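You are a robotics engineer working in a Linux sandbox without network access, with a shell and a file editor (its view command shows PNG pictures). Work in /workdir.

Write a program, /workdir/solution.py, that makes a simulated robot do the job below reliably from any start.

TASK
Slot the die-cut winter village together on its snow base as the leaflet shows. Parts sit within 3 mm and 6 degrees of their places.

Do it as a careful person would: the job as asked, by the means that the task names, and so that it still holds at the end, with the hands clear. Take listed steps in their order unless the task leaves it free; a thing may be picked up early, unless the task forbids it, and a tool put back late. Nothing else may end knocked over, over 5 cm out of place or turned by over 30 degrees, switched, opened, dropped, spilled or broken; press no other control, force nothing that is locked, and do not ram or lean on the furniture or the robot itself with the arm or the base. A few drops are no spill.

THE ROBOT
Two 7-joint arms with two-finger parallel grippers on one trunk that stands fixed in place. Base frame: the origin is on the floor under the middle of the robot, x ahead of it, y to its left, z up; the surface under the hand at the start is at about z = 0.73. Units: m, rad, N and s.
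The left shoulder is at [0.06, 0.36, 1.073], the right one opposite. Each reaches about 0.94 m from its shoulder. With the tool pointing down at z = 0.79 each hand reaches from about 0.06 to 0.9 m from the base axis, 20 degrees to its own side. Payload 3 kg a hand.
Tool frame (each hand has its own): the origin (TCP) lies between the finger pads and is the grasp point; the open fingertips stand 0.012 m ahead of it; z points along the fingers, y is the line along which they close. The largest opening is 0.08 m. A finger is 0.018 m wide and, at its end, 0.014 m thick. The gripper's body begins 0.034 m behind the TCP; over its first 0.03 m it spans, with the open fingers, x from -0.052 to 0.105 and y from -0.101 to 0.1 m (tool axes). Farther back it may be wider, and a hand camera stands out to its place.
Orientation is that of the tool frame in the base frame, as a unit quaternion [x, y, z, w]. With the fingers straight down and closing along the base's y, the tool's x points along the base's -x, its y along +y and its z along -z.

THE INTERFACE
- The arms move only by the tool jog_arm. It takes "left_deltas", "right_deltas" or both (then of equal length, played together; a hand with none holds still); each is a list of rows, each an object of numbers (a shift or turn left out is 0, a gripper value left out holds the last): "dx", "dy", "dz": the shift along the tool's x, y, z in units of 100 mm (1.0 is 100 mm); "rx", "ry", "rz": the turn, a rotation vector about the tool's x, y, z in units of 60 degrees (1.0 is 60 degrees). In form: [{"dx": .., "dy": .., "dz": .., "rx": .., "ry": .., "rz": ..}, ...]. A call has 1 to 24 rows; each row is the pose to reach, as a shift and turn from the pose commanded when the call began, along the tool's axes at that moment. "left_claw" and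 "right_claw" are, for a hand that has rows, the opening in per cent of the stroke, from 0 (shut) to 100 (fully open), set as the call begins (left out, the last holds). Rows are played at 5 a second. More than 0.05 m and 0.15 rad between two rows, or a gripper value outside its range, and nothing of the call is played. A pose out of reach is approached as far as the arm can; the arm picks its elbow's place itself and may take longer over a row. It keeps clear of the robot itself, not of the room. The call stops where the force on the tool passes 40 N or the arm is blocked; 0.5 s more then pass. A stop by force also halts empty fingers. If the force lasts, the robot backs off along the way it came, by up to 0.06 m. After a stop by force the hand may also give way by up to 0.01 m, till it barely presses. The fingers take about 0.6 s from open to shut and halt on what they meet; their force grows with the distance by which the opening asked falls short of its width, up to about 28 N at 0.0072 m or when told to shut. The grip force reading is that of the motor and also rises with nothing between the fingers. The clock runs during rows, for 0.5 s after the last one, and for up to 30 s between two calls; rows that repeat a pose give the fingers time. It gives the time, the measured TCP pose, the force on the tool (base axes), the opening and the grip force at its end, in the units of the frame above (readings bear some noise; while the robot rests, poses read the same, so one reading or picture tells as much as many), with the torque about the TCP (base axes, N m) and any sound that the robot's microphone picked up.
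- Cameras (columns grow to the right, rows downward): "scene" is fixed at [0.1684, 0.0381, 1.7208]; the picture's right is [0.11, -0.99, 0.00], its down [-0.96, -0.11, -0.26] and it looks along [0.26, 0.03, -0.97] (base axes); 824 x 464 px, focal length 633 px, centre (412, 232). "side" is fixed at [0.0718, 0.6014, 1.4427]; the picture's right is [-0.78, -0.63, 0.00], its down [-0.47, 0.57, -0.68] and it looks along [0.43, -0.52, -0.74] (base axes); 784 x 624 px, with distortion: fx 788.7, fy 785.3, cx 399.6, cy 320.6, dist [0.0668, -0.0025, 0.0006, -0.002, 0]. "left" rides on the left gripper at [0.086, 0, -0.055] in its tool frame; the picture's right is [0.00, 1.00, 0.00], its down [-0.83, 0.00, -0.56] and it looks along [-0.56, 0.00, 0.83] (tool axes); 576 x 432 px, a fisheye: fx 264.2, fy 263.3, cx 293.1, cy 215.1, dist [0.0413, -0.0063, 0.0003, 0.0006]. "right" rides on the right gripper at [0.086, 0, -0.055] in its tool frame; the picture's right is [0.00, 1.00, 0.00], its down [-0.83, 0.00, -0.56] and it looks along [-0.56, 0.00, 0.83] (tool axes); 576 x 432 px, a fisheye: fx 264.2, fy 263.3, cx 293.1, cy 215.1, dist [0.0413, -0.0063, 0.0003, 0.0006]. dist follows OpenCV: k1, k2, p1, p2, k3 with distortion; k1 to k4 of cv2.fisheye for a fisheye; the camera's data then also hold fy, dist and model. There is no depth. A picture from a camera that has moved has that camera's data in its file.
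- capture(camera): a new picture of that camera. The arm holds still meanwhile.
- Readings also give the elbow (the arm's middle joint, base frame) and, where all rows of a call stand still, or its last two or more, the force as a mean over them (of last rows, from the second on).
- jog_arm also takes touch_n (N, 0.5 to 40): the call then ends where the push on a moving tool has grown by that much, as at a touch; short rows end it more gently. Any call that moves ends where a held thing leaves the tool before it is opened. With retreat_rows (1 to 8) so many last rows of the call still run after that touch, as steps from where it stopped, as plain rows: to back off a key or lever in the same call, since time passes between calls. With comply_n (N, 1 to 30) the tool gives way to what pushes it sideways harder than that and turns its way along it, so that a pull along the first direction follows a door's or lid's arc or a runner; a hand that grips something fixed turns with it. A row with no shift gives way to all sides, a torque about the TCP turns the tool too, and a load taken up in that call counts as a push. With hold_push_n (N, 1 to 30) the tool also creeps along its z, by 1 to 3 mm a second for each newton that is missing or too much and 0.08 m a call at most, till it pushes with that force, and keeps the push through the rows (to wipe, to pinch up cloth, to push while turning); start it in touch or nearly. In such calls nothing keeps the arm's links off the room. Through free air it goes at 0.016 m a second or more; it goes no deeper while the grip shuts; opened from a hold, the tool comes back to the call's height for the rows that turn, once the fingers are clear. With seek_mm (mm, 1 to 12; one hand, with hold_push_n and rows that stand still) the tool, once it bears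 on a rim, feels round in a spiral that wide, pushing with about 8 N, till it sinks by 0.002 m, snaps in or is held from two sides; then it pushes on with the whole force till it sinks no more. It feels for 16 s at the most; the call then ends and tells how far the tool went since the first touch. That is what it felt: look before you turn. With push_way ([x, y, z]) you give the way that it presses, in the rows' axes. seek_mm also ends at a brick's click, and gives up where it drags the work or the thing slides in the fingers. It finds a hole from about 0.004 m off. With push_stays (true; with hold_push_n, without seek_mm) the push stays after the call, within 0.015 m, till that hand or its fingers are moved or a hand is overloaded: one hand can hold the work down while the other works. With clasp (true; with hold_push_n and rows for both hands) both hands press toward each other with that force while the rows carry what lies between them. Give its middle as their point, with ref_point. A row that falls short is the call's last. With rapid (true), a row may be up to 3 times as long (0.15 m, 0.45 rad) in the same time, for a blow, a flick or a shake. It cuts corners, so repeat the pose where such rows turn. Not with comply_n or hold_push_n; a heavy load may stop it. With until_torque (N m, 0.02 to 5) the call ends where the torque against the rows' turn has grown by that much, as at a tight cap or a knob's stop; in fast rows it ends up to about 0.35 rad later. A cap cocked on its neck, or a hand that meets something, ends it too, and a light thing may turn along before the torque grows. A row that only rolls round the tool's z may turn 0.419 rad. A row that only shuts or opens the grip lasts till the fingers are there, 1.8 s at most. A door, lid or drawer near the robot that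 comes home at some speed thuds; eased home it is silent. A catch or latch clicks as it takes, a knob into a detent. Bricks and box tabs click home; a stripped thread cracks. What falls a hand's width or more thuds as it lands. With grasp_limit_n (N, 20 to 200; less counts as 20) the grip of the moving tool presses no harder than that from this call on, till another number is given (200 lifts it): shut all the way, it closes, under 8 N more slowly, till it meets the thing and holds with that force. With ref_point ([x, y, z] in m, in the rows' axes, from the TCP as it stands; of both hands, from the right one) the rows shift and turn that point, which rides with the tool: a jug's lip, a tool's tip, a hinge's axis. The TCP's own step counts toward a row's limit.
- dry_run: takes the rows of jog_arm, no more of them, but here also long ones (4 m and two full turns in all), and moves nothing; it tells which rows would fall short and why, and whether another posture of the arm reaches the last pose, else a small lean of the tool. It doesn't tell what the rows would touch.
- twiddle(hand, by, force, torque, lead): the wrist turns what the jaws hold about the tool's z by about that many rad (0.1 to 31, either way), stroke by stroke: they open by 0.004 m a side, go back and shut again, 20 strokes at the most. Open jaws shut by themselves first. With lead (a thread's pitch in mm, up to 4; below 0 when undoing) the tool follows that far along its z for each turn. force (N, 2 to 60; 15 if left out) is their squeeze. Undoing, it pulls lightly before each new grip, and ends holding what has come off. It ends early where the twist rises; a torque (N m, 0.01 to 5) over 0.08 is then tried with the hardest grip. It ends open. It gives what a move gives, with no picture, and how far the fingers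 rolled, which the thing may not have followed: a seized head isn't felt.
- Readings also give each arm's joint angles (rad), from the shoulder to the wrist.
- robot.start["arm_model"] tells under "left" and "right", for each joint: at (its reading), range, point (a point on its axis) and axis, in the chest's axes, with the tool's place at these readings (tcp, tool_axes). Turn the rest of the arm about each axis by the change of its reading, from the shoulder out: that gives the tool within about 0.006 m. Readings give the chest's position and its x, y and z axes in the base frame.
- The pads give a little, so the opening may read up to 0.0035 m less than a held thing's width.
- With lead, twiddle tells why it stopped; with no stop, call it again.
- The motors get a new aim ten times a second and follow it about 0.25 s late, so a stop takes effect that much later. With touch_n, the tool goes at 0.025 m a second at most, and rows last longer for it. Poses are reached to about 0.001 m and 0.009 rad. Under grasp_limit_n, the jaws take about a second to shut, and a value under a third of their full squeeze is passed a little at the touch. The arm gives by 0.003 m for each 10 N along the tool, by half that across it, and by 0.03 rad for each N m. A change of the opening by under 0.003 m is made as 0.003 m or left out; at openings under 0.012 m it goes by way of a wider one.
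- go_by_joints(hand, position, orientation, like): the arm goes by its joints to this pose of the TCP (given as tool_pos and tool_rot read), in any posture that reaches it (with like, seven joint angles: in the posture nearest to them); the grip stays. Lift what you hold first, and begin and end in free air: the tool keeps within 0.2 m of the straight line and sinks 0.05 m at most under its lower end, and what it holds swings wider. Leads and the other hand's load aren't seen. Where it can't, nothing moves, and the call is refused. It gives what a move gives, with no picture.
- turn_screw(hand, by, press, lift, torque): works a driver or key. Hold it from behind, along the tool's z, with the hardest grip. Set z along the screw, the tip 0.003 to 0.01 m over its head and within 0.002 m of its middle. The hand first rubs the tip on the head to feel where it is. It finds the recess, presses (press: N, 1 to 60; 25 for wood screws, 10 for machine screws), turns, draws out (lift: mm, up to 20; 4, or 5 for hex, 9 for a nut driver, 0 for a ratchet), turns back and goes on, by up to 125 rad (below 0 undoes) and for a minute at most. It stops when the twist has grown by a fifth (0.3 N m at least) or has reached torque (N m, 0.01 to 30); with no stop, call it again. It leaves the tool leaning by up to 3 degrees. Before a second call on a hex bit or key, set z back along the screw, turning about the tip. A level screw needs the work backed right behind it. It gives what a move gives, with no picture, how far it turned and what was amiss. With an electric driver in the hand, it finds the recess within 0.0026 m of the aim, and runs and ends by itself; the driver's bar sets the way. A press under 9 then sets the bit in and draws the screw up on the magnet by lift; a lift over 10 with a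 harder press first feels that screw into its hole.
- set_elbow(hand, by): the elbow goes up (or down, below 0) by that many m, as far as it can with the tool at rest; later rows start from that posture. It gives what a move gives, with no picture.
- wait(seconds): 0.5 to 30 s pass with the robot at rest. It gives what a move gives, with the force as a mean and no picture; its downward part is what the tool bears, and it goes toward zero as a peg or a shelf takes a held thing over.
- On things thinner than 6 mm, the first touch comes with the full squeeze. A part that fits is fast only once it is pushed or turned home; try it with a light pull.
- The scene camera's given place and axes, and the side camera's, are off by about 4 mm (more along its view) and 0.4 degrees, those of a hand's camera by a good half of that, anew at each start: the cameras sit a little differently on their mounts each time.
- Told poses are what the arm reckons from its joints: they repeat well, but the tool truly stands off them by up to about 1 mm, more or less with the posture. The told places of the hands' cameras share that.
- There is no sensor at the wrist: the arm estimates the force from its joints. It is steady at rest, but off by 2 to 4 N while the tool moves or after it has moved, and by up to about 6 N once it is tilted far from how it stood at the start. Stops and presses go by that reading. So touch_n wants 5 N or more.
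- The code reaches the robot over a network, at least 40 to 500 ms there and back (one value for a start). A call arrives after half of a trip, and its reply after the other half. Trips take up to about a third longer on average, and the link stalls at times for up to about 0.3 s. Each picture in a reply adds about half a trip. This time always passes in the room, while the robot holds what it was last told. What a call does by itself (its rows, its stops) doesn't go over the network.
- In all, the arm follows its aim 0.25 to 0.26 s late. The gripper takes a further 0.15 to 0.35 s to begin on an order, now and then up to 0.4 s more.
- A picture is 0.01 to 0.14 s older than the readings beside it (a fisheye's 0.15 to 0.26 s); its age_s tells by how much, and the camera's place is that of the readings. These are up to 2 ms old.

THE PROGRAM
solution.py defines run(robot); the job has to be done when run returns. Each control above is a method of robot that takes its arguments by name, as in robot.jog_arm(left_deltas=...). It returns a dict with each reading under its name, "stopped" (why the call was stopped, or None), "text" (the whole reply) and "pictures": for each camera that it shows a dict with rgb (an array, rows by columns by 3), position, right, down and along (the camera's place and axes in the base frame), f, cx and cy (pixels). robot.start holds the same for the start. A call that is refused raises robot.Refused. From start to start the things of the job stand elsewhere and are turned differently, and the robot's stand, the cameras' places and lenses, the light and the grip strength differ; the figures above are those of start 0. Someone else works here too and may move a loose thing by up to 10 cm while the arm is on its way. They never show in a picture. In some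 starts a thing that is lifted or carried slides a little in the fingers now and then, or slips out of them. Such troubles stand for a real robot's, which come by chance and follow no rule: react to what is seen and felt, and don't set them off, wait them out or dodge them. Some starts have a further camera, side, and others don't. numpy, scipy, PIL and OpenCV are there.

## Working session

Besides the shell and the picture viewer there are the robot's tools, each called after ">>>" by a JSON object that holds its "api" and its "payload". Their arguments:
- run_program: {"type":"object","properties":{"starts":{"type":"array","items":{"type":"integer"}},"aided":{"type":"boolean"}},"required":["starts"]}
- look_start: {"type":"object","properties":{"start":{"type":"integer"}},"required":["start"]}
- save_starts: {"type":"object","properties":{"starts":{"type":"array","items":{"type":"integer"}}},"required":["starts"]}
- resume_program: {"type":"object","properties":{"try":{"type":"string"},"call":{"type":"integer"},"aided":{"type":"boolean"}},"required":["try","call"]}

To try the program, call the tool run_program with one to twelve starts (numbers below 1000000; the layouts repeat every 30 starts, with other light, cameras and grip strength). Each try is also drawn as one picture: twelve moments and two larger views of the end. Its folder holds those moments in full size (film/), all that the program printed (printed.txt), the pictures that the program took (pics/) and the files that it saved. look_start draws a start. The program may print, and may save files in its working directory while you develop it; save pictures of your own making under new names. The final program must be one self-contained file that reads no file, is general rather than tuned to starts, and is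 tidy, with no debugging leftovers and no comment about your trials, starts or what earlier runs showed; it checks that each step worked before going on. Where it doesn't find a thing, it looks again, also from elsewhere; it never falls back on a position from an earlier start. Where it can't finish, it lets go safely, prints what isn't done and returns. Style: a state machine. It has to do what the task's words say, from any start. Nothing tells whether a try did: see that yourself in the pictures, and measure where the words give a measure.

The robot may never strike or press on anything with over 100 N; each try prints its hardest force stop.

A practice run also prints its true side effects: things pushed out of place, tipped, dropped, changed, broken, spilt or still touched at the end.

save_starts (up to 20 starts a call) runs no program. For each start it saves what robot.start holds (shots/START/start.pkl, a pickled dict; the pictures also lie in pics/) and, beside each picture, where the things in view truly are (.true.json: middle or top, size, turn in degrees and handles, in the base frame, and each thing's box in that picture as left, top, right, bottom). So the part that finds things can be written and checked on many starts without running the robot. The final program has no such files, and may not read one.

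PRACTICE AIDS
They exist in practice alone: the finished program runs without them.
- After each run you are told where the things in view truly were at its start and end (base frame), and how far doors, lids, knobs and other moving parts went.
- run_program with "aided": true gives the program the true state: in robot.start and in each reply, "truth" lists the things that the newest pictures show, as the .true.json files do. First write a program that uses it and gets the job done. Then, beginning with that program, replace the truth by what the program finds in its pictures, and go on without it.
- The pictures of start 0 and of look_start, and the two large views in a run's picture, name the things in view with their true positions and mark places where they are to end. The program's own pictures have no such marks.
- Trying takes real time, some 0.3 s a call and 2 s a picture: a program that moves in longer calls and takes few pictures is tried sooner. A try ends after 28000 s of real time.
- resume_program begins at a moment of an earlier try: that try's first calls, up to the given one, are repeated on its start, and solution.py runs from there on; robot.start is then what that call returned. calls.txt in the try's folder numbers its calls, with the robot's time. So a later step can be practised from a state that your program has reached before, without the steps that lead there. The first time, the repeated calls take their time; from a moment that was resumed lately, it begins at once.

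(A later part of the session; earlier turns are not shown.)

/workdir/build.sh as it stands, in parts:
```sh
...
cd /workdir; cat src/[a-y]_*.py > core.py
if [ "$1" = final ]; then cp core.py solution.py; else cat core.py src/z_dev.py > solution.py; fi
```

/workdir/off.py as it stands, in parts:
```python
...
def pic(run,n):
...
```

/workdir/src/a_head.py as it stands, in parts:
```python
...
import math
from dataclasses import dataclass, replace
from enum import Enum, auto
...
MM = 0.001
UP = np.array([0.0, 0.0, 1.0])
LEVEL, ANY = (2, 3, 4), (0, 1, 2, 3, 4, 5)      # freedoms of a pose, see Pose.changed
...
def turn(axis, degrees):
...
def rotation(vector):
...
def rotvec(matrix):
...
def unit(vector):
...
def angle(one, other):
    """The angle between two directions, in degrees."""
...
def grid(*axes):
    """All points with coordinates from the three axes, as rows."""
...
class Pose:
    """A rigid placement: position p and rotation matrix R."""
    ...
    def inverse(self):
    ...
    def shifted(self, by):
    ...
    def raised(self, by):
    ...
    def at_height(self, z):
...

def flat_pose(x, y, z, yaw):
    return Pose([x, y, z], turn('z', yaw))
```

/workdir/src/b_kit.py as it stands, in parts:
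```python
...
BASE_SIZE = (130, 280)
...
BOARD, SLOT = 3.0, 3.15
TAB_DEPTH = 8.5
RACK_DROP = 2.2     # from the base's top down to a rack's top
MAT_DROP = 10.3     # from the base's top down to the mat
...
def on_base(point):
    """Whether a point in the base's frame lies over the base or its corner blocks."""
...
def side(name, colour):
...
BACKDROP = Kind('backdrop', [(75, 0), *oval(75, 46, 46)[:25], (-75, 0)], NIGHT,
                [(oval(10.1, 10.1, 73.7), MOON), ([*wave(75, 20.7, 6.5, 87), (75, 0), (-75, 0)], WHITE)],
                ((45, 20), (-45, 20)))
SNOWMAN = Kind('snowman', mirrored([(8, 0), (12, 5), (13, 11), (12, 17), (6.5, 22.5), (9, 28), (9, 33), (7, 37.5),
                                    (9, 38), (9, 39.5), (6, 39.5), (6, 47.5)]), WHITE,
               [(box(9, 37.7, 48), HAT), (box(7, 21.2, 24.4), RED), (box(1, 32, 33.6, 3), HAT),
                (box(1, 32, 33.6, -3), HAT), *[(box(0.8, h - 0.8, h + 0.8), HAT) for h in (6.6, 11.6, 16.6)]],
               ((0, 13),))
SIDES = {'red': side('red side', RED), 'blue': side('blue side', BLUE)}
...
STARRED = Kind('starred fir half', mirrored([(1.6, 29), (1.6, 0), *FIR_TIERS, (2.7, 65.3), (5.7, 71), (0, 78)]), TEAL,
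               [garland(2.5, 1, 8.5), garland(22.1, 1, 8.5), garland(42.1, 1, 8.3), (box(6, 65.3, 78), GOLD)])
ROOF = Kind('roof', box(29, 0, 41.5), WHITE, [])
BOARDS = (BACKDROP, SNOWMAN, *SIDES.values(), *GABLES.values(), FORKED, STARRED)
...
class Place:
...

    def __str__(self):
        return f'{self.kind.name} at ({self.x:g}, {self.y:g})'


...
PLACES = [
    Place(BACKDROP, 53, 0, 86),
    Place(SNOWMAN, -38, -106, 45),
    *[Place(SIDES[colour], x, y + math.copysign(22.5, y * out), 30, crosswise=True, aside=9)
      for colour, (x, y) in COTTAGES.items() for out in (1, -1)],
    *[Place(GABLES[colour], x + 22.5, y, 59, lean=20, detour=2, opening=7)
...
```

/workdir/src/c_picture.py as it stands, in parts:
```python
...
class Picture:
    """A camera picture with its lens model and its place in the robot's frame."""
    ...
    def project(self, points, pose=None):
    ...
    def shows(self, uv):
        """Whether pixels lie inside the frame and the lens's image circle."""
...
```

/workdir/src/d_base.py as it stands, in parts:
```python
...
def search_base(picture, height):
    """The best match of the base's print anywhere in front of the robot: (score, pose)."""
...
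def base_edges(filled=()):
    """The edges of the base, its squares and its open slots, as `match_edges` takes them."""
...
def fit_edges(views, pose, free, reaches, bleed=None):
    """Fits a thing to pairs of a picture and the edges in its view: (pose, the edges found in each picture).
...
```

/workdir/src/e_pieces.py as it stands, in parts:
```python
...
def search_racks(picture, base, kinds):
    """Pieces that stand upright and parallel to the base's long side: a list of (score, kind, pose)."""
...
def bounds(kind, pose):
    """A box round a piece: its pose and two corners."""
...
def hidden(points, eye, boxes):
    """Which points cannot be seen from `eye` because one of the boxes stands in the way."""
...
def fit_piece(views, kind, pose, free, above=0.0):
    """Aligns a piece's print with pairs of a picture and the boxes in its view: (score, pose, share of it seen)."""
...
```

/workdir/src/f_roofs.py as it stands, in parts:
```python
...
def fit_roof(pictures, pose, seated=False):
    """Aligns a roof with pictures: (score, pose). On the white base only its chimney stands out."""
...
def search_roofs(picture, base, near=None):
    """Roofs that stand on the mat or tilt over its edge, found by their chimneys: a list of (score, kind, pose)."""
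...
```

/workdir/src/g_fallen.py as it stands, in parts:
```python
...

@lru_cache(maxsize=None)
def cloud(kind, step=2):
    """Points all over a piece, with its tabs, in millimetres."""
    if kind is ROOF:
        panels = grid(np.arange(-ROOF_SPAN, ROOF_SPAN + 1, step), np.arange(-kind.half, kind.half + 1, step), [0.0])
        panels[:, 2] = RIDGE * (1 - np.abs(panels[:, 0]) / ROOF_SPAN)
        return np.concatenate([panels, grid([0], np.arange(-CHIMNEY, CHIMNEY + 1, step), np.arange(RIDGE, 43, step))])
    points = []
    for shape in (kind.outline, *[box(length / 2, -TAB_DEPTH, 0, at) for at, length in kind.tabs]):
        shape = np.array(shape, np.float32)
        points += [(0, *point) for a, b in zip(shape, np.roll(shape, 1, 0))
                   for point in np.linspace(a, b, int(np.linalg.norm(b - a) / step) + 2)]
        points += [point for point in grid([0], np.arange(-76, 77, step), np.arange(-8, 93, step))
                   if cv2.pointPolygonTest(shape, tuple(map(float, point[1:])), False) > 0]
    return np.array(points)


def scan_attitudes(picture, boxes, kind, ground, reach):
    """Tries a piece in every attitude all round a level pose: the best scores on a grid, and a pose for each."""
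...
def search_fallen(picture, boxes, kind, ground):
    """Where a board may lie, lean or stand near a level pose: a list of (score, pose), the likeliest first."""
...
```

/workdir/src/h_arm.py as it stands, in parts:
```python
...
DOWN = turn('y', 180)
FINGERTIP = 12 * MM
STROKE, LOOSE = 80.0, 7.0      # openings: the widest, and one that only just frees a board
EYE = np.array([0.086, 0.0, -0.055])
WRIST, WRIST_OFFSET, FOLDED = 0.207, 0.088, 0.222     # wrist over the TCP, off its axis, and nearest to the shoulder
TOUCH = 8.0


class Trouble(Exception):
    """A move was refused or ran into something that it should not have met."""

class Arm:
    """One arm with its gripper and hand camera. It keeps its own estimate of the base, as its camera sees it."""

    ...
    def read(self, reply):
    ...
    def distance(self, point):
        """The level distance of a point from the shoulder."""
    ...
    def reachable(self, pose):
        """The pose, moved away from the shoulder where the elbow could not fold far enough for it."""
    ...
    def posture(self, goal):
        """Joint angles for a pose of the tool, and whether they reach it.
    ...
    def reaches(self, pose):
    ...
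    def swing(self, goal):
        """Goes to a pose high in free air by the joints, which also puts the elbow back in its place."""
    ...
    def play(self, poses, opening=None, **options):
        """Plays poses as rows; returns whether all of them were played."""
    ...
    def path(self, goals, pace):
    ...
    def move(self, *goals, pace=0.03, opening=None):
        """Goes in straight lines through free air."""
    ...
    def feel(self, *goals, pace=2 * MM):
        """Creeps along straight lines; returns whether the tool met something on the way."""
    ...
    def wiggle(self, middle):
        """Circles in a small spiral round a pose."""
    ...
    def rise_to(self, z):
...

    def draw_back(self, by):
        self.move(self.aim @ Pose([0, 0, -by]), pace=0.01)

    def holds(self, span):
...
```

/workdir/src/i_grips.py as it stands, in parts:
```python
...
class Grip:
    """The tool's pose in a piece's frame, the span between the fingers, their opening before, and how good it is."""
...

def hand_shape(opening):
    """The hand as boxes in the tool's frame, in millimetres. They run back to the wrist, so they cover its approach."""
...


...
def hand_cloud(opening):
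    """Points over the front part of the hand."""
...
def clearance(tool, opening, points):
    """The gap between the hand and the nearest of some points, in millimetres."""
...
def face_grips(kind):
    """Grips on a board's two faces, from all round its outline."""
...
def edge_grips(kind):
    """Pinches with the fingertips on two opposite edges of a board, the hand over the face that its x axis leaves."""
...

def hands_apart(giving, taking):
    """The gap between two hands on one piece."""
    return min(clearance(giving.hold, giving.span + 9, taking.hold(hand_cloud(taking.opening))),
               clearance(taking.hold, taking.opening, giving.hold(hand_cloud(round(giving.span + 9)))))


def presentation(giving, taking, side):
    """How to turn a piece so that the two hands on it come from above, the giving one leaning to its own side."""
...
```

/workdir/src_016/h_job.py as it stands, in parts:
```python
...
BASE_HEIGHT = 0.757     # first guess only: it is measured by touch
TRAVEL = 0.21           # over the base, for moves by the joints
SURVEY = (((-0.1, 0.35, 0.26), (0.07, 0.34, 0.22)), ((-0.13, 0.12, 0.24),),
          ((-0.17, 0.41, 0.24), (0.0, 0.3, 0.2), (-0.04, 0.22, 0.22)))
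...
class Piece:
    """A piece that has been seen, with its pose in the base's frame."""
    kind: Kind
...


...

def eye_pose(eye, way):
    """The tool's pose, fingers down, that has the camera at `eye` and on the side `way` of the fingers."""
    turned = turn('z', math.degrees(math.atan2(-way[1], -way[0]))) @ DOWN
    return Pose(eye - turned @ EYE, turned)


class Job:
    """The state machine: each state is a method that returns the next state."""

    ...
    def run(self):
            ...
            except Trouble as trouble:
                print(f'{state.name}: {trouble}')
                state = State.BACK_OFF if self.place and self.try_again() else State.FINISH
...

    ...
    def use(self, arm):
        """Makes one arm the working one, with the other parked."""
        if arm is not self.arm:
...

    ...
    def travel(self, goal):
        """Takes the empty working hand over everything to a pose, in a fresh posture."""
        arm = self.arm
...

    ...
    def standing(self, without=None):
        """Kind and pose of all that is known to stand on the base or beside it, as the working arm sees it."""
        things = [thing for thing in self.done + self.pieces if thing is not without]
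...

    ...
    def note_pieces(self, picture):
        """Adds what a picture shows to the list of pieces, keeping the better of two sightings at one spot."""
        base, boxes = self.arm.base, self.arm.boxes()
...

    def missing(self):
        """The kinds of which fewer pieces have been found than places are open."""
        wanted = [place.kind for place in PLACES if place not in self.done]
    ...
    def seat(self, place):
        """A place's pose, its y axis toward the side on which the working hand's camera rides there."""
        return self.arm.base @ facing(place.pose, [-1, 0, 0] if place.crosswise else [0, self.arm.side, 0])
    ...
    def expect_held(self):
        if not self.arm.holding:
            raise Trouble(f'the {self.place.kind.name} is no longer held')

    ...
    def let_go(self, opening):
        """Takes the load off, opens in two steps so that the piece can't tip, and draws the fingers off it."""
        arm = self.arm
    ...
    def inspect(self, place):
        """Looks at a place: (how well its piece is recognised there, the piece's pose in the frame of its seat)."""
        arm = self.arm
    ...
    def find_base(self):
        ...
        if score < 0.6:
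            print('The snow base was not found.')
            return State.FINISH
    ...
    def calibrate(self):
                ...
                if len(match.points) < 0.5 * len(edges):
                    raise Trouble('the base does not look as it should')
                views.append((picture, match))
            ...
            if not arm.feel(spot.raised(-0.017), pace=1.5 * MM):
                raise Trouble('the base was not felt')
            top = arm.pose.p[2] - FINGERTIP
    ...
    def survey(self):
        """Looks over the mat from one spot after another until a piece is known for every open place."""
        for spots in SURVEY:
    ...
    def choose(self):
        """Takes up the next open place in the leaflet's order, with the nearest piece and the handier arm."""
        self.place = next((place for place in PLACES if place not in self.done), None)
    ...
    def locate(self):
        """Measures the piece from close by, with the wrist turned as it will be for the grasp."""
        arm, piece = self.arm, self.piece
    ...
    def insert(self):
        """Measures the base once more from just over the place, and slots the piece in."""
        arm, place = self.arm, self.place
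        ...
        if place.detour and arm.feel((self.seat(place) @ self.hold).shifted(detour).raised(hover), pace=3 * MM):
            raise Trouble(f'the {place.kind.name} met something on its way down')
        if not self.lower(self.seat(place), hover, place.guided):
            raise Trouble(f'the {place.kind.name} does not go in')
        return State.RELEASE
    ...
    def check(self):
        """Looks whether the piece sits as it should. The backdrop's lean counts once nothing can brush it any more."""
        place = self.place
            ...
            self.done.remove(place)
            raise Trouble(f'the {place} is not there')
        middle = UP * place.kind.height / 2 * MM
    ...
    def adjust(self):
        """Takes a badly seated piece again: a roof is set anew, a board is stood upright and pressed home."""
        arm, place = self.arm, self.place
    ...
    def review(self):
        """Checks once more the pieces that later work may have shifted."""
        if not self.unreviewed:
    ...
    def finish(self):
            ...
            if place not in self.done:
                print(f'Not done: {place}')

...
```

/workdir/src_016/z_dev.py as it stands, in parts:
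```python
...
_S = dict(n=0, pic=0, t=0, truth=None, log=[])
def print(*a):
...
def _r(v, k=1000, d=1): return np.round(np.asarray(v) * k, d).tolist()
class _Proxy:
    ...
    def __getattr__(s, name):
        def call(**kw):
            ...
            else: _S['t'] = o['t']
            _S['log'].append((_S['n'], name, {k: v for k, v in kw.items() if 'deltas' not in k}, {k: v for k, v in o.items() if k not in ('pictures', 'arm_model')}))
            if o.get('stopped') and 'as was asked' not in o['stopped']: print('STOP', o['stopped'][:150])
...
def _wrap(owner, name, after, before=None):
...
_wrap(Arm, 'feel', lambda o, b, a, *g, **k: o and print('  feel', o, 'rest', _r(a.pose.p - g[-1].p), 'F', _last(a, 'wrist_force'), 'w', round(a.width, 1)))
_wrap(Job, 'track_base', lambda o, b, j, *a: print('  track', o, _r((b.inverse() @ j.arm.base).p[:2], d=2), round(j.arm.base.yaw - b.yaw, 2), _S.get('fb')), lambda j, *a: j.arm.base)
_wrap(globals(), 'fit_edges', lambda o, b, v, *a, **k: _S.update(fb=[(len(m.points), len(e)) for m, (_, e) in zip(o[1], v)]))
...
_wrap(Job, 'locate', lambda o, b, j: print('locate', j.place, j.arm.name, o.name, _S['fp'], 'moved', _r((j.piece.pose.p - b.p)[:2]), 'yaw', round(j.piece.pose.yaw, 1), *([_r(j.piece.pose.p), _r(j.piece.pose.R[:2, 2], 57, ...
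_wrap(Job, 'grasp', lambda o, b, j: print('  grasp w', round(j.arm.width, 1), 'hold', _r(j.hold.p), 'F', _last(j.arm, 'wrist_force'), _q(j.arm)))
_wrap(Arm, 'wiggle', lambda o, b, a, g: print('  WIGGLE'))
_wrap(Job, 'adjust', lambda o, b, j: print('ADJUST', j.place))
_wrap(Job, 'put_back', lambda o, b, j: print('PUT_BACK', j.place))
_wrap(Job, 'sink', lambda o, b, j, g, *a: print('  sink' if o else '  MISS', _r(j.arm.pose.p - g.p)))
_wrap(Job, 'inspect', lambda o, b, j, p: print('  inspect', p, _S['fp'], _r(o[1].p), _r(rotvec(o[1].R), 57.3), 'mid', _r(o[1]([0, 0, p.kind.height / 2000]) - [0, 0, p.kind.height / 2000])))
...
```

```bash
cd /workdir; cat > src/j_job.py <<'E'


# ---------------------------------------------------------------- the job

BASE_HEIGHT = 0.757     # first guess only: it is measured by touch
TRAVEL = 0.21           # over the base, for moves by the joints
ATTEMPTS = 8            # for each place
CALIBRATION = ((-0.03, 0.07, 0), (0.02, 0, 0), (0, 0, 90), (-0.03, 0, 170), (-0.03, 0.06, 90))
SURVEY = (((-0.1, 0.35, 0.26), (0.07, 0.34, 0.22)), ((-0.13, 0.12, 0.24),),
          ((-0.17, 0.41, 0.24), (0.0, 0.3, 0.2), (-0.04, 0.22, 0.22)))
LOOKOUTS = ((-0.05, 0.1, 0.25), (0.08, 0.07, 0.23), (-0.12, 0.03, 0.22), (0, 0.18, 0.22), (0, -0.02, 0.22))
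CLOSE_UPS = ((-0.07, 0.03, 0.175), (0, 0.1, 0.175), (0.07, 0.03, 0.175))
NUDGES = ((0, 0), (1.2, 0), (-1.2, 0), (0, 2), (0, -2), (2.2, 0), (-2.2, 0), (1, 2), (-1, -2), (-1, 2), (1, -2),
          (0, 1), (0, -1), (0, 3.5), (0, -3.5))


class State(Enum):
    FIND_BASE = auto()
    CALIBRATE = auto()
    SURVEY = auto()
    CHOOSE = auto()
    LOCATE = auto()
    GRASP = auto()
    CARRY = auto()
    INSERT = auto()
    RELEASE = auto()
    CHECK = auto()
    ADJUST = auto()
    REVIEW = auto()
    BACK_OFF = auto()
    PUT_DOWN = auto()
    SEARCH = auto()
    PICK_UP = auto()
    HAND_OVER = auto()
    FINISH = auto()


@dataclass(eq=False)
class Piece:
    """A piece that has been seen, with its pose in the base's frame."""
    kind: Kind
    pose: Pose
    score: float = 1.0


class Job:
    """The state machine: each state is a method that returns the next state."""

    def __init__(self, robot):
        self.robot = robot
        self.left, self.right = Arm(robot, 'left'), Arm(robot, 'right')
        self.arm = self.right           # the working arm
        self.pieces = []                # seen beside the base
        self.racks = []                 # where boards have been seen standing
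        self.done = []                  # places that are filled
        self.unreviewed = [place for place in PLACES if place.kind in (BACKDROP, ROOF)][::-1]
        self.tries = Counter()
        self.place = self.piece = None  # being worked on
        self.grip = None                # on the piece that the working hand holds
        self.lost = None                # the point, in the base's frame, near which that piece went missing
        self.failed = []                # tool poses that did not get hold of it

    def run(self):
        state = State.FIND_BASE
        while state is not State.FINISH:
            try:
                state = getattr(self, state.name.lower())()
            except Trouble as trouble:
                print(f'{state.name}: {trouble}')
                self.tries[self.place] += 1
                state = State.BACK_OFF if self.tries[self.place] < ATTEMPTS + 3 else State.FINISH
        self.finish()

    # ---- moving about

    def other(self, arm):
        return self.left if arm is self.right else self.right

    def use(self, arm):
        """Makes one arm the working one, with the other parked."""
        self.other(arm).park()
        self.arm = arm
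        return arm

    def handier(self, point, may_cross=True):
        """The arm on a point's side or, where the point lies too close under that shoulder, the other one."""
        near, far = (self.left, self.right) if point[1] > 0 else (self.right, self.left)
        point = near.base(point)
        return far if may_cross and near.distance(point) < 0.33 and far.distance(point) < 0.78 else near

    def travel(self, goal):
        """Takes the empty working hand over everything to a pose, in a fresh posture."""
        self.arm.go_over(goal)
        self.arm.move(goal, opening=20)

    def lookout(self, point, offset):
        """A pose of the working hand that has its camera at an offset from a point, as far as the arm reaches."""
        arm = self.arm
        goal = eye_pose(arm.base(point + np.multiply(offset, (1, arm.side, 1))), (0, arm.side))
        excess = max(arm.distance(goal.p) - 0.72, 0)
        return goal.shifted([max(0.36 - goal.p[0], 0), 0, 0] + unit(arm.pivots[0] - goal.p) * (excess, excess, 0))

    # ---- looking

    def standing(self, without=None):
        """Kind and pose of all that is known to stand on the base or beside it, as the working arm sees it."""
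        things = [thing for thing in self.done + self.pieces if thing is not without]
        return [(thing.kind, self.arm.base @ thing.pose) for thing in things]

    def obstacles(self, without=None):
        return self.arm.boxes() + [bounds(kind, pose) for kind, pose in self.standing(without)]

    def visible_edges(self, picture, base, boxes):
        edges = base_edges(self.done)
        points = base(edges[:, 0])
        return edges[picture.shows(picture.project(points)) & ~hidden(points, picture.pose.p, boxes)]

    def track_base(self, picture, boxes):
        """Refines the working arm's estimate of the base, if the picture shows enough of it."""
        edges = self.visible_edges(picture, self.arm.base, boxes)
        if len(edges) > 50:
            base, (match,) = fit_edges([(picture, edges)], self.arm.base, LEVEL, (4, 2), self.arm.bleed)
            if len(match.points) > 0.5 * len(edges):
                self.arm.base = base

    def note_pieces(self, picture):
        """Adds what a picture shows to the list of pieces, keeping the better of two sightings at one spot."""
        base, boxes = self.arm.base, self.arm.boxes()
        seen = [(score, kind, pose) for score, kind, pose in search_roofs(picture, base)
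                if score > 0.67 and np.linalg.norm(pose.p - picture.pose.p) < 0.38]
        for _, kind, pose in search_racks(picture, base, BOARDS):
            score, pose, share = fit_piece([(picture, boxes)], kind, pose, (3, 4), kind.sunk)
            if score > 0.66 and share > 0.6:
                seen.append((score, kind, pose))
        for score, kind, pose in seen:
            pose = base.inverse() @ pose
            rivals = [piece for piece in self.pieces if np.linalg.norm((piece.pose.p - pose.p)[:2]) < 0.035]
            if not on_base(pose.p) and all(score > piece.score for piece in rivals):
                self.pieces = [piece for piece in self.pieces if piece not in rivals] + [Piece(kind, pose, score)]

    def missing(self):
        """The kinds of which fewer pieces have been found than places are open."""
        wanted = [place.kind for place in PLACES if place not in self.done]
        found = [piece.kind for piece in self.pieces]
        return {kind for kind in wanted if wanted.count(kind) > found.count(kind)}

    def inspect(self, place):
        """Looks at a place: (how well its piece is recognised there, the piece's pose in the frame of its seat)."""
        arm = self.arm
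        seat = self.seat(place)
        away = arm.base.R @ ([0, arm.side * 0.085, 0] if place.crosswise else [-0.085, 0, 0])
        eye = seat([0, 0.05, 0]) + away * (place.kind is not ROOF)
        goal = eye_pose(eye, seat.R[:, 1]).at_height(arm.base.p[2] + 0.125)
        arm.move(arm.aim.at_height(max(goal.p[2], arm.aim.p[2])), goal)
        picture = arm.look()
        self.track_base(picture, self.obstacles())
        seat = self.seat(place)
        if place.kind is ROOF:
            score, seen = fit_roof([picture], seat, seated=True)
        else:
            free = (1, 4) if place.kind is BACKDROP else (0, 1, 4, 5)
            score, seen, _ = max((fit_piece([(picture, self.obstacles(place))], place.kind, seat.raised(lift * MM), free)
                                  for lift in np.arange(0, place.guided, 5)), key=first)
        return score, seat.inverse() @ seen

    def measure(self, kind, pose):
        """Measures a fallen board from three sides: (score, pose)."""
        arm = self.arm
        middle = arm.base.inverse()(pose(kind.middle)) * (1, 1, 0)
        views = []
        for offset in CLOSE_UPS:
            arm.move(self.lookout(middle, offset))
            views.append((arm.look(), self.obstacles()))
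        return fit_piece(views, kind, pose, ANY)[:2]

    # ---- handling

    def seat(self, place):
        """A place's pose, its y axis toward the side on which the working hand's camera rides there."""
        way = [-1, 0, 0] if place.crosswise else [0, place.camera_side(self.arm.side), 0]
        return self.arm.base @ facing(place.pose, way)

    def usual_grip(self, arm):
        """The grip with which an arm slots the piece in."""
        place = self.place
        lean = place.lean * np.sign(place.y * place.camera_side(arm.side))
        return Grip(Pose([0, place.aside * MM, place.grip * MM], turn('x', -lean) @ turn('z', -90) @ DOWN), merit=15)

    def expect_held(self):
        if not self.arm.holds(self.grip.span):
            raise Trouble(f'the {self.place.kind.name} is no longer held')

    def lift(self):
        self.arm.play(self.arm.path([self.arm.aim.raised(0.012)], pace=4 * MM))
        self.expect_held()

    def sink(self, goal):
        """Lowers the held piece by feel, wiggling a tab that catches in its slot; returns how high it stays, in mm."""
        arm, caught = self.arm, TAB_DEPTH + 0.3
        while True:
            arm.feel(goal.raised(-2.5 * MM))
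            self.expect_held()
            height = (arm.pose.p[2] - goal.p[2]) / MM
            if not (self.place.kind.tabs and 2.5 < height < caught - 1.2):
                return height
            caught = height
            arm.wiggle(goal.raised((height - 2.5) * MM))

    def lower(self, nudges):
        """Lowers the held piece into its seat; where it lands beside its slot, tries again a little to each side.

        Tabs that meet the base too early show that the piece has slid in the fingers, and by how much.
        """
        arm, place, slid = self.arm, self.place, False
        waiting = list(nudges)
        while waiting:
            across, along = waiting.pop(0)
            goal = self.seat(place) @ Pose([across * MM, along * MM, 0]) @ self.grip.hold
            arm.move(goal.at_height(arm.aim.p[2]))
            height = self.sink(goal)
            if height < place.guided:
                return True
            arm.move(arm.aim.raised((TAB_DEPTH + 3) * MM), pace=6 * MM)
            if place.kind.tabs and height > TAB_DEPTH + 2 and not slid:
                self.grip.hold = self.grip.hold.raised((height - TAB_DEPTH) * MM)
                waiting, slid = list(nudges), True
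        return False

    def let_go(self, opening):
        """Takes the load off, opens in two steps so that the piece can't tip, and draws the fingers off it."""
        arm, span = self.arm, self.grip.span
        self.grip = None
        arm.play([arm.aim.at_height(arm.pose.p[2])] * 2)
        arm.grip(span + LOOSE - BOARD)
        if opening > LOOSE:
            arm.grip(span + opening - BOARD)
        arm.move(arm.aim.raised(0.022), pace=6 * MM)

    def surroundings(self, spot):
        """Points on all that stands round a spot, and a little under the tops of the mat, the racks and the base."""
        floor = grid(np.arange(-135, 136, 3), np.arange(-135, 136, 3), [0.0]) + spot / MM * (1, 1, 0)
        floor[:, 2] = -MAT_DROP
        blocks = [(piece.pose.p[:2] / MM, (RACK / 2, max(piece.kind.half + 10, 43)), -RACK_DROP) for piece in self.racks]
        blocks += [(np.multiply(BASE_SIZE, signs) / 2 - np.multiply(signs, 5), (13, 13), -RACK_DROP)
                   for signs in itertools.product((-1, 1), repeat=2)]
        for middle, half, top in (*blocks, ((0, 0), np.divide(BASE_SIZE, 2), 0)):
            floor[(np.abs(floor[:, :2] - middle) < half).all(1), 2] = top
        things = [thing.pose(cloud(thing.kind, 3) * MM) for thing in self.done + self.pieces
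                  if np.linalg.norm(thing.pose.p - spot) < 0.22]
        return np.concatenate([(floor - UP * 6) * MM, *things])

    def plan_pick_up(self):
        """The best way to take the fallen piece without touching anything else: (arm, grip, grip to hand it over to)."""
        kind, pose = self.piece.kind, self.piece.pose
        points = self.surroundings(pose(kind.middle))
        own = pose(cloud(kind) * MM)
        options = [(grip, arm, None) for arm in (self.left, self.right) for grip in both_ways(self.usual_grip(arm))]
        options += [(grip, arm, self.other(arm)) for grip in spare_grips(kind) for arm in (self.left, self.right)]
        rated = []
        for grip, arm, taker in options:
            tool = pose @ grip.hold
            lean, goal = angle(tool.R[:, 2], -UP), arm.base @ tool
            if lean < 55 and (taker or arm).distance(arm.base(self.place.pose.p)) < 0.81:
                gap = min(clearance(tool, grip.opening, points), clearance(tool, grip.opening, own) + 1)
                repeats = sum(np.linalg.norm(goal.p - old.p) < 0.008 and angle(goal.R[:, 1], old.R[:, 1]) < 30
                              for old in self.failed)
                if gap > 2:
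                    strain = 20 * max(arm.distance(goal.p) - 0.6, 0)
                    rated.append((grip.merit + min(gap, 5) - lean / 15 - strain - 4 * repeats, grip, arm, taker))
        for _, grip, arm, taker in sorted(rated, key=first, reverse=True):
            gap, taking = math.inf, None
            if taker:
                gap, taking = max(((hands_apart(grip, way), way) for way in both_ways(self.usual_grip(taker))), key=first)
            if gap > 2 and arm.reaches(arm.base @ pose @ grip.hold):
                return arm, grip, taking
        raise Trouble(f'the fingers cannot get at the fallen {kind.name}')

    # ---- states: getting ready

    def find_base(self):
        score, base = max((search_base(Picture(data), BASE_HEIGHT) for data in self.robot.start['pictures'].values()),
                          key=first)
        for arm in (self.left, self.right):
            if score < 0.6:
                arm.move(Pose([0.5, arm.side * 0.2, 1.1], DOWN))
                score, base = search_base(arm.look(), BASE_HEIGHT)
        if score < 0.6:
            print('The snow base was not found.')
            return State.FINISH
        self.left.base = self.right.base = base
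        return State.CALIBRATE

    def calibrate(self):
        """One hand at a time looks at the base with its wrist at several turns and feels its height."""
        arm = self.use(self.right if self.right.bleed is None else self.left)
        views = []
        for x, y, yaw in CALIBRATION:
            goal = arm.base @ Pose([x, y * arm.side, 0.125], turn('z', -arm.side * yaw) @ DOWN)
            if views:
                arm.move(goal)
            else:
                self.travel(goal)
            picture = arm.look()
            _, guess = search_base(picture, arm.base.p[2])
            edges = self.visible_edges(picture, guess, arm.boxes())
            base, (match,) = fit_edges([(picture, edges)], guess, ANY, (8, 4, 2, 2))
            if len(match.points) < 0.5 * len(edges):
                raise Trouble('the base does not look as it should')
            views.append((picture, match))
        base = flat_pose(*base.p, base.yaw)
        spot = base @ Pose([-0.042, arm.side * 0.06, FINGERTIP], turn('z', -arm.side * 90) @ DOWN)
        arm.move(spot.raised(0.018), opening=14)
        if not arm.feel(spot.raised(-0.017), pace=1.5 * MM):
            raise Trouble('the base was not felt')
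        top = arm.pose.p[2] - FINGERTIP
        arm.move(spot.raised(0.1))
        arm.mount, base, arm.bleed = calibrate(views, base, top)
        arm.base = flat_pose(*base.p, base.yaw)
        return State.CALIBRATE if arm is self.right else State.SURVEY

    def survey(self):
        """Looks over the mat from one spot after another until a piece is known for every open place."""
        for spots in SURVEY:
            for arm in (self.arm, self.other(self.arm)):
                for x, y, z in spots:
                    if self.missing():
                        self.use(arm)
                        goal = eye_pose(arm.base([x, arm.side * y, z]), (0, arm.side))
                        self.travel(goal.shifted([max(0.4 - goal.p[0], 0), 0, 0]))
                        self.note_pieces(arm.look())
        self.racks += [piece for piece in self.pieces if piece.kind is not ROOF]
        return State.CHOOSE

    # ---- states: placing a piece

    def choose(self):
        """Takes up the next open place in the leaflet's order, with the nearest piece and the handier arm."""
        self.place = next((place for place in PLACES if place not in self.done), None)
        if self.place is None:
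            return State.REVIEW
        if self.tries[self.place] >= ATTEMPTS:
            return State.FINISH
        if self.lost is not None:
            return State.SEARCH
        pieces = [piece for piece in self.pieces if piece.kind is self.place.kind]
        if not pieces:
            self.tries[self.place] += 3
            return State.SURVEY
        self.piece = min(pieces, key=lambda piece: np.linalg.norm(piece.pose.p - self.place.pose.p))
        self.use(self.handier(self.piece.pose([0, 0, WRIST + 0.04]), may_cross=self.piece.kind is ROOF))
        return State.LOCATE

    def locate(self):
        """Measures the piece from close by, with the wrist turned as it will be for the grasp."""
        arm, piece = self.arm, self.piece
        pose = arm.base @ piece.pose
        if piece.kind is ROOF:
            way = np.array([-0.6, arm.side, 0])
            ridge = facing(pose, way).R[:, 1]
            self.travel(eye_pose(pose.raised(0.23).p + ridge * 0.04, ridge))
            picture = arm.look()
            score, _, pose = max(search_roofs(picture, arm.base, near=pose.p), key=first, default=(0, ROOF, pose))
            if score > 0.55:
                pose = facing(pose, way)
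                arm.move(pose @ self.usual_grip(arm).hold.raised(0.065))
                score, pose = fit_roof([arm.look(), picture], pose)
            found = score > 0.55
        else:
            pose = facing(pose, [0, arm.side, 0])
            toward_middle = arm.base.R[:, 0] * (0.08 if piece.pose.p[0] < -0.03 else -0.08)
            self.travel(eye_pose(pose([0, 0.05, 0.18]) + toward_middle, pose.R[:, 1]))
            score, pose, _ = fit_piece([(arm.look(), self.obstacles(piece))], piece.kind, pose, LEVEL, piece.kind.sunk)
            found = score > 0.68
        if not found:
            self.pieces.remove(piece)
            self.lost = piece.pose.p
            raise Trouble(f'the {piece.kind.name} is not where it was')
        piece.pose = arm.base.inverse() @ pose
        return State.GRASP

    def grasp(self):
        self.grip = self.arm.take(self.arm.base @ self.piece.pose, self.usual_grip(self.arm))
        self.pieces.remove(self.piece)
        self.lift()
        return State.CARRY

    def carry(self):
        """Lifts the held piece just over all that stands near its way and takes it over its place."""
        arm, place, hold = self.arm, self.place, self.grip.hold
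        goal = (self.seat(place) @ hold).shifted(arm.base.R[:, 0] * place.detour * MM)
        way = np.linspace(arm.aim.p[:2], goal.p[:2], 30)
        tops = [pose.p[2] + kind.height * MM for kind, pose in self.standing()
                if np.linalg.norm(way - pose.p[:2], axis=1).min() < (kind.half + place.kind.half + 25) * MM]
        height = max([arm.base.p[2] + 0.025, *tops]) + (14 + TAB_DEPTH) * MM + hold.p[2]
        arm.move(arm.aim.at_height(height), goal.at_height(height))
        self.expect_held()
        return State.INSERT

    def insert(self):
        """Measures the base once more from just over the place, and slots the piece in."""
        arm, place = self.arm, self.place
        detour = arm.base.R[:, 0] * place.detour * MM
        arm.move((self.seat(place) @ self.grip.hold).shifted(detour).raised((place.entry + 11) * MM), pace=0.015)
        held = bounds(place.kind, (arm.pose @ self.grip.hold.inverse()).raised(-TAB_DEPTH * MM))
        self.track_base(arm.look(), self.obstacles() + [held])
        if place.detour and arm.feel((self.seat(place) @ self.grip.hold).shifted(detour).raised(0.018), pace=3 * MM):
            raise Trouble(f'the {place.kind.name} met something on its way down')
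        if not self.lower([(across, along) for across, along in NUDGES if not (across and place.kind is STARRED)]):
            raise Trouble(f'the {place.kind.name} does not go in')
        return State.RELEASE

    def release(self):
        if self.place not in self.done:
            self.done.append(self.place)
        self.let_go(self.place.opening)
        return State.CHECK

    def check(self):
        """Looks whether the piece sits as it should. The backdrop's lean counts once nothing can brush it any more."""
        place = self.place
        score, error = self.inspect(place)
        if score < 0.6:
            self.done.remove(place)
            self.lost = place.pose.p
            raise Trouble(f'the {place} is not there')
        off = np.linalg.norm(error(place.kind.middle) - place.kind.middle) / MM
        turned = math.degrees(np.linalg.norm(rotvec(error.R)))
        strict = place.kind is ROOF or (place.kind is BACKDROP and len(self.done) == len(PLACES))
        if off < (1.8 if strict else 3.5) and turned < (3.5 if strict else 5.5):
            return State.CHOOSE
        self.tries[place] += 1
        if self.tries[place] >= ATTEMPTS:
            print(f'The {place} still seems {off:.1f} mm and {turned:.1f} degrees off.')
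            return State.CHOOSE
        self.piece = Piece(place.kind, self.arm.base.inverse() @ self.seat(place) @ error)
        return State.ADJUST

    def adjust(self):
        """Takes a badly seated piece again: a roof is set anew, a board is stood upright and pressed home."""
        arm, place = self.arm, self.place
        pose, seat, grip = arm.base @ self.piece.pose, self.seat(place), self.usual_grip(arm)
        if place.kind is ROOF:
            self.grip = arm.take(pose, grip)
            self.done.remove(place)
            self.lift()
            return State.CARRY
        grip.opening = 20 if place.kind is BACKDROP else place.opening
        self.grip = arm.take(seat.at_height(pose.p[2]), grip)
        self.sink(seat @ self.grip.hold)
        return State.RELEASE

    def review(self):
        """Checks once more the pieces that later work may have shifted."""
        if not self.unreviewed:
            return State.FINISH
        self.place = self.unreviewed.pop(0)
        return State.CHECK

    # ---- states: after a mishap

    def back_off(self):
        """Frees the hand. A piece that it still holds is put down, and one that it has lost is searched for."""
        arm = self.arm
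        if self.grip and self.place not in self.done:
            if arm.holds(self.grip.span):
                return State.PUT_DOWN
            self.lost = arm.base.inverse()(arm.pose.p)
        self.grip = None
        arm.grip(min(max(arm.width + 6, 12), STROKE))
        if arm.base is None:
            return State.FIND_BASE
        arm.rise_to(arm.base.p[2] + 0.13)
        return State.CALIBRATE if self.left.bleed is None else State.CHOOSE

    def put_down(self):
        """Sets the held piece down on the emptiest spot in front of the base, to be taken afresh."""
        arm = self.arm
        spots = [spot for spot in grid((-0.11, -0.15), (-0.08, 0, 0.08), [0]) if arm.distance(arm.base(spot)) > 0.35]
        spot = max(spots, key=lambda spot: min([np.linalg.norm(piece.pose.p - spot) for piece in self.pieces] + [0.15]))
        goal = arm.base @ Pose(spot, turn('z', -arm.side * 90) @ DOWN)
        arm.go_over(goal, loaded=True)
        arm.move(goal.raised(0.12))
        arm.feel(goal, pace=4 * MM)
        self.let_go(20)
        self.lost = spot
        return State.CHOOSE

    def search(self):
        """Looks for the lost piece from one side after another, and measures it from close by."""
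        kind, spot = self.place.kind, self.lost * (1, 1, 0)
        arm = self.use(self.handier(spot))
        for offset in LOOKOUTS:
            self.travel(self.lookout(spot, offset))
            picture = arm.look()
            if kind is ROOF:
                self.note_pieces(picture)
                if ROOF not in self.missing():
                    break
                continue
            ground = arm.base @ Pose(spot - UP * MAT_DROP / 2 * MM)
            score, pose = max(search_fallen(picture, self.obstacles(), kind, ground), key=first, default=(0, None))
            if score > 0.6:
                score, pose = self.measure(kind, pose)
            if score > 0.68:
                self.piece = Piece(kind, at_rest(kind, arm.base.inverse() @ pose), score)
                self.lost = self.piece.pose(kind.middle)
                return State.PICK_UP
        self.lost = None
        return State.CHOOSE

    def pick_up(self):
        """Takes the fallen piece: in the usual grip if it stands, and else in one from which it is handed over."""
        arm, grip, self.taking = self.plan_pick_up()
        pose = self.use(arm).base @ self.piece.pose
        self.failed.append(pose @ grip.hold)
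        arm.go_over(pose @ grip.hold)
        self.grip = arm.take(pose, grip)
        self.lost = None
        self.lift()
        if self.taking:
            return State.HAND_OVER
        self.grip = camera_ahead(self.grip)
        arm.go_over(self.seat(self.place) @ self.grip.hold, loaded=True)
        return State.CARRY

    def hand_over(self):
        """One hand shows the piece to the other, which measures it there and takes it in the usual grip."""
        giver, taker, giving, kind = self.arm, self.other(self.arm), self.grip, self.place.kind
        x, y, z = giver.base.p
        turned = presentation(giving, self.taking, giver.side)
        shown = Pose([max(x - 0.11, 0.44), y / 2, z + TRAVEL] - turned @ giving.hold.p, turned)
        apart = np.array([0, giver.side * 0.14, 0])
        looks = [shown @ look for look in hand_over_looks(giving, self.taking)]
        giver.go_over((shown @ giving.hold).shifted(apart), loaded=True)
        taker.swing(looks[0].shifted(-apart))
        try:
            giver.move(shown @ giving.hold)
            self.expect_held()
            views = []
            for look in looks:
                taker.move(look, opening=20)
                views.append((taker.look(), taker.boxes() + giver.boxes()))
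            score, pose, _ = max((fit_piece(views, kind, giver.pose @ pivoted(giving, by).inverse(), ANY)
                                  for by in (0, -12, 12, -25, 25)), key=first)
            if score < 0.6:
                raise Trouble(f'the {kind.name} is not seen in the {giver.name} hand')
            taker.move(pose @ self.taking.hold @ Pose([0, 0, -0.06]))
            self.grip = camera_ahead(taker.take(pose, self.taking))
        except Trouble:
            taker.withdraw(30)
            raise
        self.arm = taker
        giver.withdraw(giving.span + 9)
        self.expect_held()
        taker.go_over(self.seat(self.place) @ self.grip.hold, loaded=True)
        return State.CARRY

    def finish(self):
        for arm in (self.arm, self.other(self.arm)):
            with suppress(Trouble):
                arm.park()
        for place in PLACES:
            if place not in self.done:
                print(f'Not done: {place}')


def run(robot):
    Job(robot).run()
E
python - <<'E'
def sub(f,a,b,n=1):
    s=open(f).read(); assert s.count(a)>=1,(f,a); open(f,'w').write(s.replace(a,b) if n==0 else s.replace(a,b,n))
sub('src/j_job.py',"TRAVEL = 0.21           # over the base, for moves by the joints\n","")
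sub('src/j_job.py',"        self.grip = None                # on the piece that the working hand holds\n","        self.grip = None                # on the piece that the working hand holds\n        self.taking = None              # the grip in which the other hand is to take it over\n")
sub('src/a_head.py','from dataclasses','from collections import Counter\nfrom contextlib import suppress\nfrom dataclasses')
sub('src/a_head.py','''def flat_pose(x, y, z, yaw):
    return Pose([x, y, z], turn('z', yaw))
''','''def flat_pose(x, y, z, yaw):
    return Pose([x, y, z], turn('z', yaw))


HALF_TURN = flat_pose(0, 0, 0, 180)


def facing(pose, way):
    """The pose or its half turn, whichever has its y axis toward `way`: a piece is the same both ways round."""
    return pose if pose.R[:, 1] @ way >= 0 else pose @ HALF_TURN
''')
sub('src/b_kit.py','RACK_DROP = 2.2 ','RACK = 19.0         # a rack\'s width\nRACK_DROP = 2.2 ')
sub('src/b_kit.py','''    def __str__(self):''','''    def camera_side(self, arm_side):
        """Along y, the side on which the hand's camera rides: the arm's own, but outward next to the backdrop."""
        return np.sign(self.y) if self.x > 20 and self.y else arm_side

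    def __str__(self):''')
f='src/h_arm.py'
sub(f,'TOUCH = 8.0\n','TOUCH = 8.0\nTRAVEL = 0.21                  # over the base, for moves by the joints\n')
sub(f,'''class Arm:''','''def eye_pose(eye, way):
    """The tool's pose, fingers down, that has the camera at `eye` and on the side `way` of the fingers."""
    turned = turn('z', math.degrees(math.atan2(-way[1], -way[0]))) @ DOWN
    return Pose(eye - turned @ EYE, turned)


class Arm:''')
sub(f,'''    def draw_back(self, by):
        self.move(self.aim @ Pose([0, 0, -by]), pace=0.01)
''','''    def go_over(self, goal, loaded=False):
        """Rises clear of everything and swings to just over a pose."""
        height = self.base.p[2] + TRAVEL + 0.02 * loaded
        self.rise_to(height)
        self.swing(goal.at_height(max(height, goal.p[2])))

    def park(self):
        if self.base is not None:
            _, y, z = self.base.p
            goal = eye_pose(np.array([0.57, y + self.side * 0.54, z + 0.42]), (0, self.side))
            if np.linalg.norm(self.aim.p - goal.p) > 0.02:
                self.go_over(goal)

    def withdraw(self, opening):
        """Opens, backs away from the other hand and parks."""
        self.grip(opening)
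        back = self.aim @ Pose([0, 0, -0.05])
        self.move(back, pace=0.012)
        self.move(back.shifted([0, self.side * 0.12, 0]))
        self.park()

    def take(self, pose, grip):
        """Comes down over the piece at a pose and shuts the fingers on it; returns the grip as it came out."""
        goal = pose @ grip.hold
        over = goal @ Pose([0, 0, -0.025])
        above = self.reachable(over)
        self.move(above.at_height(max(self.aim.p[2], above.p[2])), above.raised(0.008), above,
                  opening=min(grip.opening + 2 * np.linalg.norm(above.p - over.p) / MM, STROKE))
        if self.feel(goal, pace=2.5 * MM) and np.linalg.norm(self.pose.p - goal.p) > 3.2 * MM:
            raise Trouble('the fingers met something on their way to the piece')
        self.grip(0)
        if not self.holds(grip.span):
            raise Trouble('the piece is not between the fingers')
        return replace(grip, hold=grip.hold @ Pose(goal.inverse()(self.pose.p) * (1, 0, 1)))
''')
f='src/i_grips.py'
sub(f,'''def hand_shape(''','''def both_ways(grip):
    return grip, replace(grip, hold=HALF_TURN @ grip.hold)


def camera_ahead(grip):
    """The same grip, told so that the hand's camera lies toward the piece's y axis."""
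    return max(both_ways(grip), key=lambda way: way.hold.R[1, 0])


def pivoted(grip, degrees):
    """The hold after the piece has turned between the fingertips."""
    return grip.hold @ Pose([0, 0, FINGERTIP], turn('y', degrees)) @ Pose([0, 0, -FINGERTIP])


def hand_shape(''')
sub(f,'''def hands_apart(giving, taking):
    """The gap between two hands on one piece."""
    return min(clearance(giving.hold, giving.span + 9, taking.hold(hand_cloud(taking.opening))),
               clearance(taking.hold, taking.opening, giving.hold(hand_cloud(round(giving.span + 9)))))
''','''@lru_cache(maxsize=None)
def spare_grips(kind):
    return [*face_grips(kind), *edge_grips(kind)]


def hand_over_looks(giving, taking):
    """The poses, in the piece's frame, from which the taking hand looks at the face that the giving one leaves free."""
    free, way = math.copysign(1, giving.hold.R[0, 2]), math.copysign(1, taking.hold.R[1, 0])
    return [eye_pose(np.array([free * x, way * y, z]), (0, way)) for x, y, z in ((0.13, 0.02, 0.14), (0.08, 0.06, 0.18))]


def hands_apart(giving, taking):
    """The least gap between the two hands during a hand-over."""
    opening = round(giving.span + 9)
    return min(min(clearance(giving.hold, opening, hold(hand_cloud(taking.opening))),
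                   clearance(hold, taking.opening, giving.hold(hand_cloud(opening))))
               for hold in (taking.hold, *hand_over_looks(giving, taking)))
''')
open('src/g_fallen.py','a').write('''

def at_rest(kind, pose):
    """The pose with its x axis leaving the upper face, and quite level if the board all but lies flat."""
    if pose.R[2, 0] < 0:
        pose = pose @ HALF_TURN
    if angle(pose.R[:, 0], UP) < 3:
        turned = rotation(np.cross(pose.R[:, 0], UP)) @ pose.R
        pose = Pose(pose(kind.middle) - turned @ kind.middle, turned)
    return pose
''')
# dev logging
f='src/z_dev.py'
s=open(f).read()
s=s.replace("print('  track', o, ","print('  track', j.arm.base is not b, ").replace("_r(j.hold.p)","_r(j.grip.hold.p)")
s=s.replace("_wrap(Job, 'put_back', lambda o, b, j: print('PUT_BACK', j.place))","""_wrap(Job, 'put_down', lambda o, b, j: print('PUT_DOWN', j.place))
def _true(j, pose):
    k = j.place.kind; m = pose(k.middle - UP * (4.25 * MM if k.tabs else 0))
    c = [t for t in _S['truth'] or [] if k.name.split()[-1] in t['name']]
    t = min(c, key=lambda t: np.linalg.norm(t['centre'] - m), default=None)
    return ('err', _r(m - t['centre']), t['yaw'], t['tilt']) if t else ()
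_wrap(Job, 'measure', lambda o, b, j, k, p: print('  measure', round(o[0], 2), _r(o[1](k.middle)), 'n', _r(o[1].R[:, 0], 1, 2), 'up', _r(o[1].R[:, 2], 1, 2), *_true(j, o[1])))
_wrap(globals(), 'search_fallen', lambda o, b, *a: print('  fallen', [(round(s, 2), _r(p.p, 1, 2)) for s, p in o[::3][:3]]))
_wrap(Job, 'plan_pick_up', lambda o, b, j: print('PLAN', j.place, o[0].name, 'span', round(o[1].span, 1), 'hold', _r(o[1].hold.p, d=0), _r(o[1].hold.R[:, 2], 1, 1), 'lean', round(angle((j.piece.pose @ o[1].hold).R[:, 2], -UP)), 'gap', round(hands_apart(o[1], o[2]), 1) if o[2] else 'direct'))
_wrap(Arm, 'take', lambda o, b, a, p, g: (g.merit != 15 or a is not _S['job'].arm) and print('  take', a.name, 'w', round(a.width, 1), _r(o.hold.p - g.hold.p), 'F', _last(a, 'wrist_force'), _S.get('fp'), *_true(_S['job'], p)))""")
s=s.replace("print('  sink' if o else '  MISS',","print('  sink' if o < j.place.guided else '  MISS',")
open(f,'w').write(s)
E
sed -i "s/PUT_BACK/PUT_DOWN|PLAN/" rep.py; ./build.sh; cat > t_fall.py <<'E'
from off import *
import time
for run,kind,true,ns in (('016_start44',SNOWMAN,[.406,-.128,.756],range(20,32)),('016_start36',STARRED,[.581,-.245,.757],range(71,84)),('015_start2',SIDES['red'],[.476,.271,.767],range(23,35))):
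    for n in ns:
        p=pic(run,n);uv=p.project(np.array(true));d=np.linalg.norm(p.pose.p-true)
        if p.shows(uv) and 50<uv[0]<520 and 20<uv[1]<300 and d<.3:
            t=time.time();r=search_fallen(p,[],kind,Pose([true[0]+.04,true[1]-.03,.7527]))
            print(run,n,round(time.time()-t,1),[(round(s,2),np.round((q(kind.middle)-true)*1000).tolist(),round(angle(q.R[:,0],UP))) for s,q in r[::2][:4]])
for k in BOARDS: 
    t=time.time();g=spare_grips(k);print(k.name,len(g),sum(x.span>3 for x in g),round(time.time()-t,1),end='; ')
E
python t_fall.py
```

```text
016_start44 27 9.6 [(0.63, [175.0, -120.0, -5.0], 78), (0.63, [175.0, -120.0, -4.0], 80)]
016_start44 28 9.1 [(0.97, [0.0, 2.0, -17.0], 29), (0.97, [1.0, 3.0, -14.0], 50), (0.59, [136.0, 36.0, 29.0], 114), (0.58, [147.0, 45.0, 2.0], 51)]
016_start36 71 12.0 [(0.9, [-7.0, -3.0, 11.0], 5), (0.54, [46.0, -43.0, 4.0], 29), (0.51, [45.0, -57.0, 4.0], 31), (0.5, [13.0, -34.0, 31.0], 32)]
016_start36 73 12.1 [(0.9, [0.0, 1.0, 2.0], 4), (0.9, [0.0, 2.0, 1.0], 8), (0.49, [49.0, -49.0, 54.0], 75), (0.48, [49.0, -28.0, 12.0], 91)]
016_start36 79 12.8 [(0.91, [-2.0, 1.0, 7.0], 6), (0.9, [-0.0, 1.0, 2.0], 3), (0.51, [43.0, -26.0, 2.0], 36), (0.48, [34.0, -20.0, 21.0], 89)]
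015_start2 28 8.9 [(0.38, [16.0, -16.0, -8.0], 55), (0.38, [39.0, -59.0, 10.0], 76), (0.38, [9.0, 15.0, 39.0], 55), (0.37, [14.0, -17.0, -9.0], 86)]
015_start2 29 8.6 [(0.91, [-8.0, 2.0, -6.0], 90), (0.83, [-9.0, 2.0, -8.0], 10), (0.52, [33.0, -60.0, -6.0], 51), (0.52, [34.0, -56.0, 9.0], 55)]
backdrop 254 22 0.4; snowman 390 118 0.2; red side 424 152 0.2; blue side 424 152 0.2; red gable 512 240 0.4; blue gable 512 240 0.4; forked fir half 376 128 0.3; starred fir half 327 103 0.3; 
```

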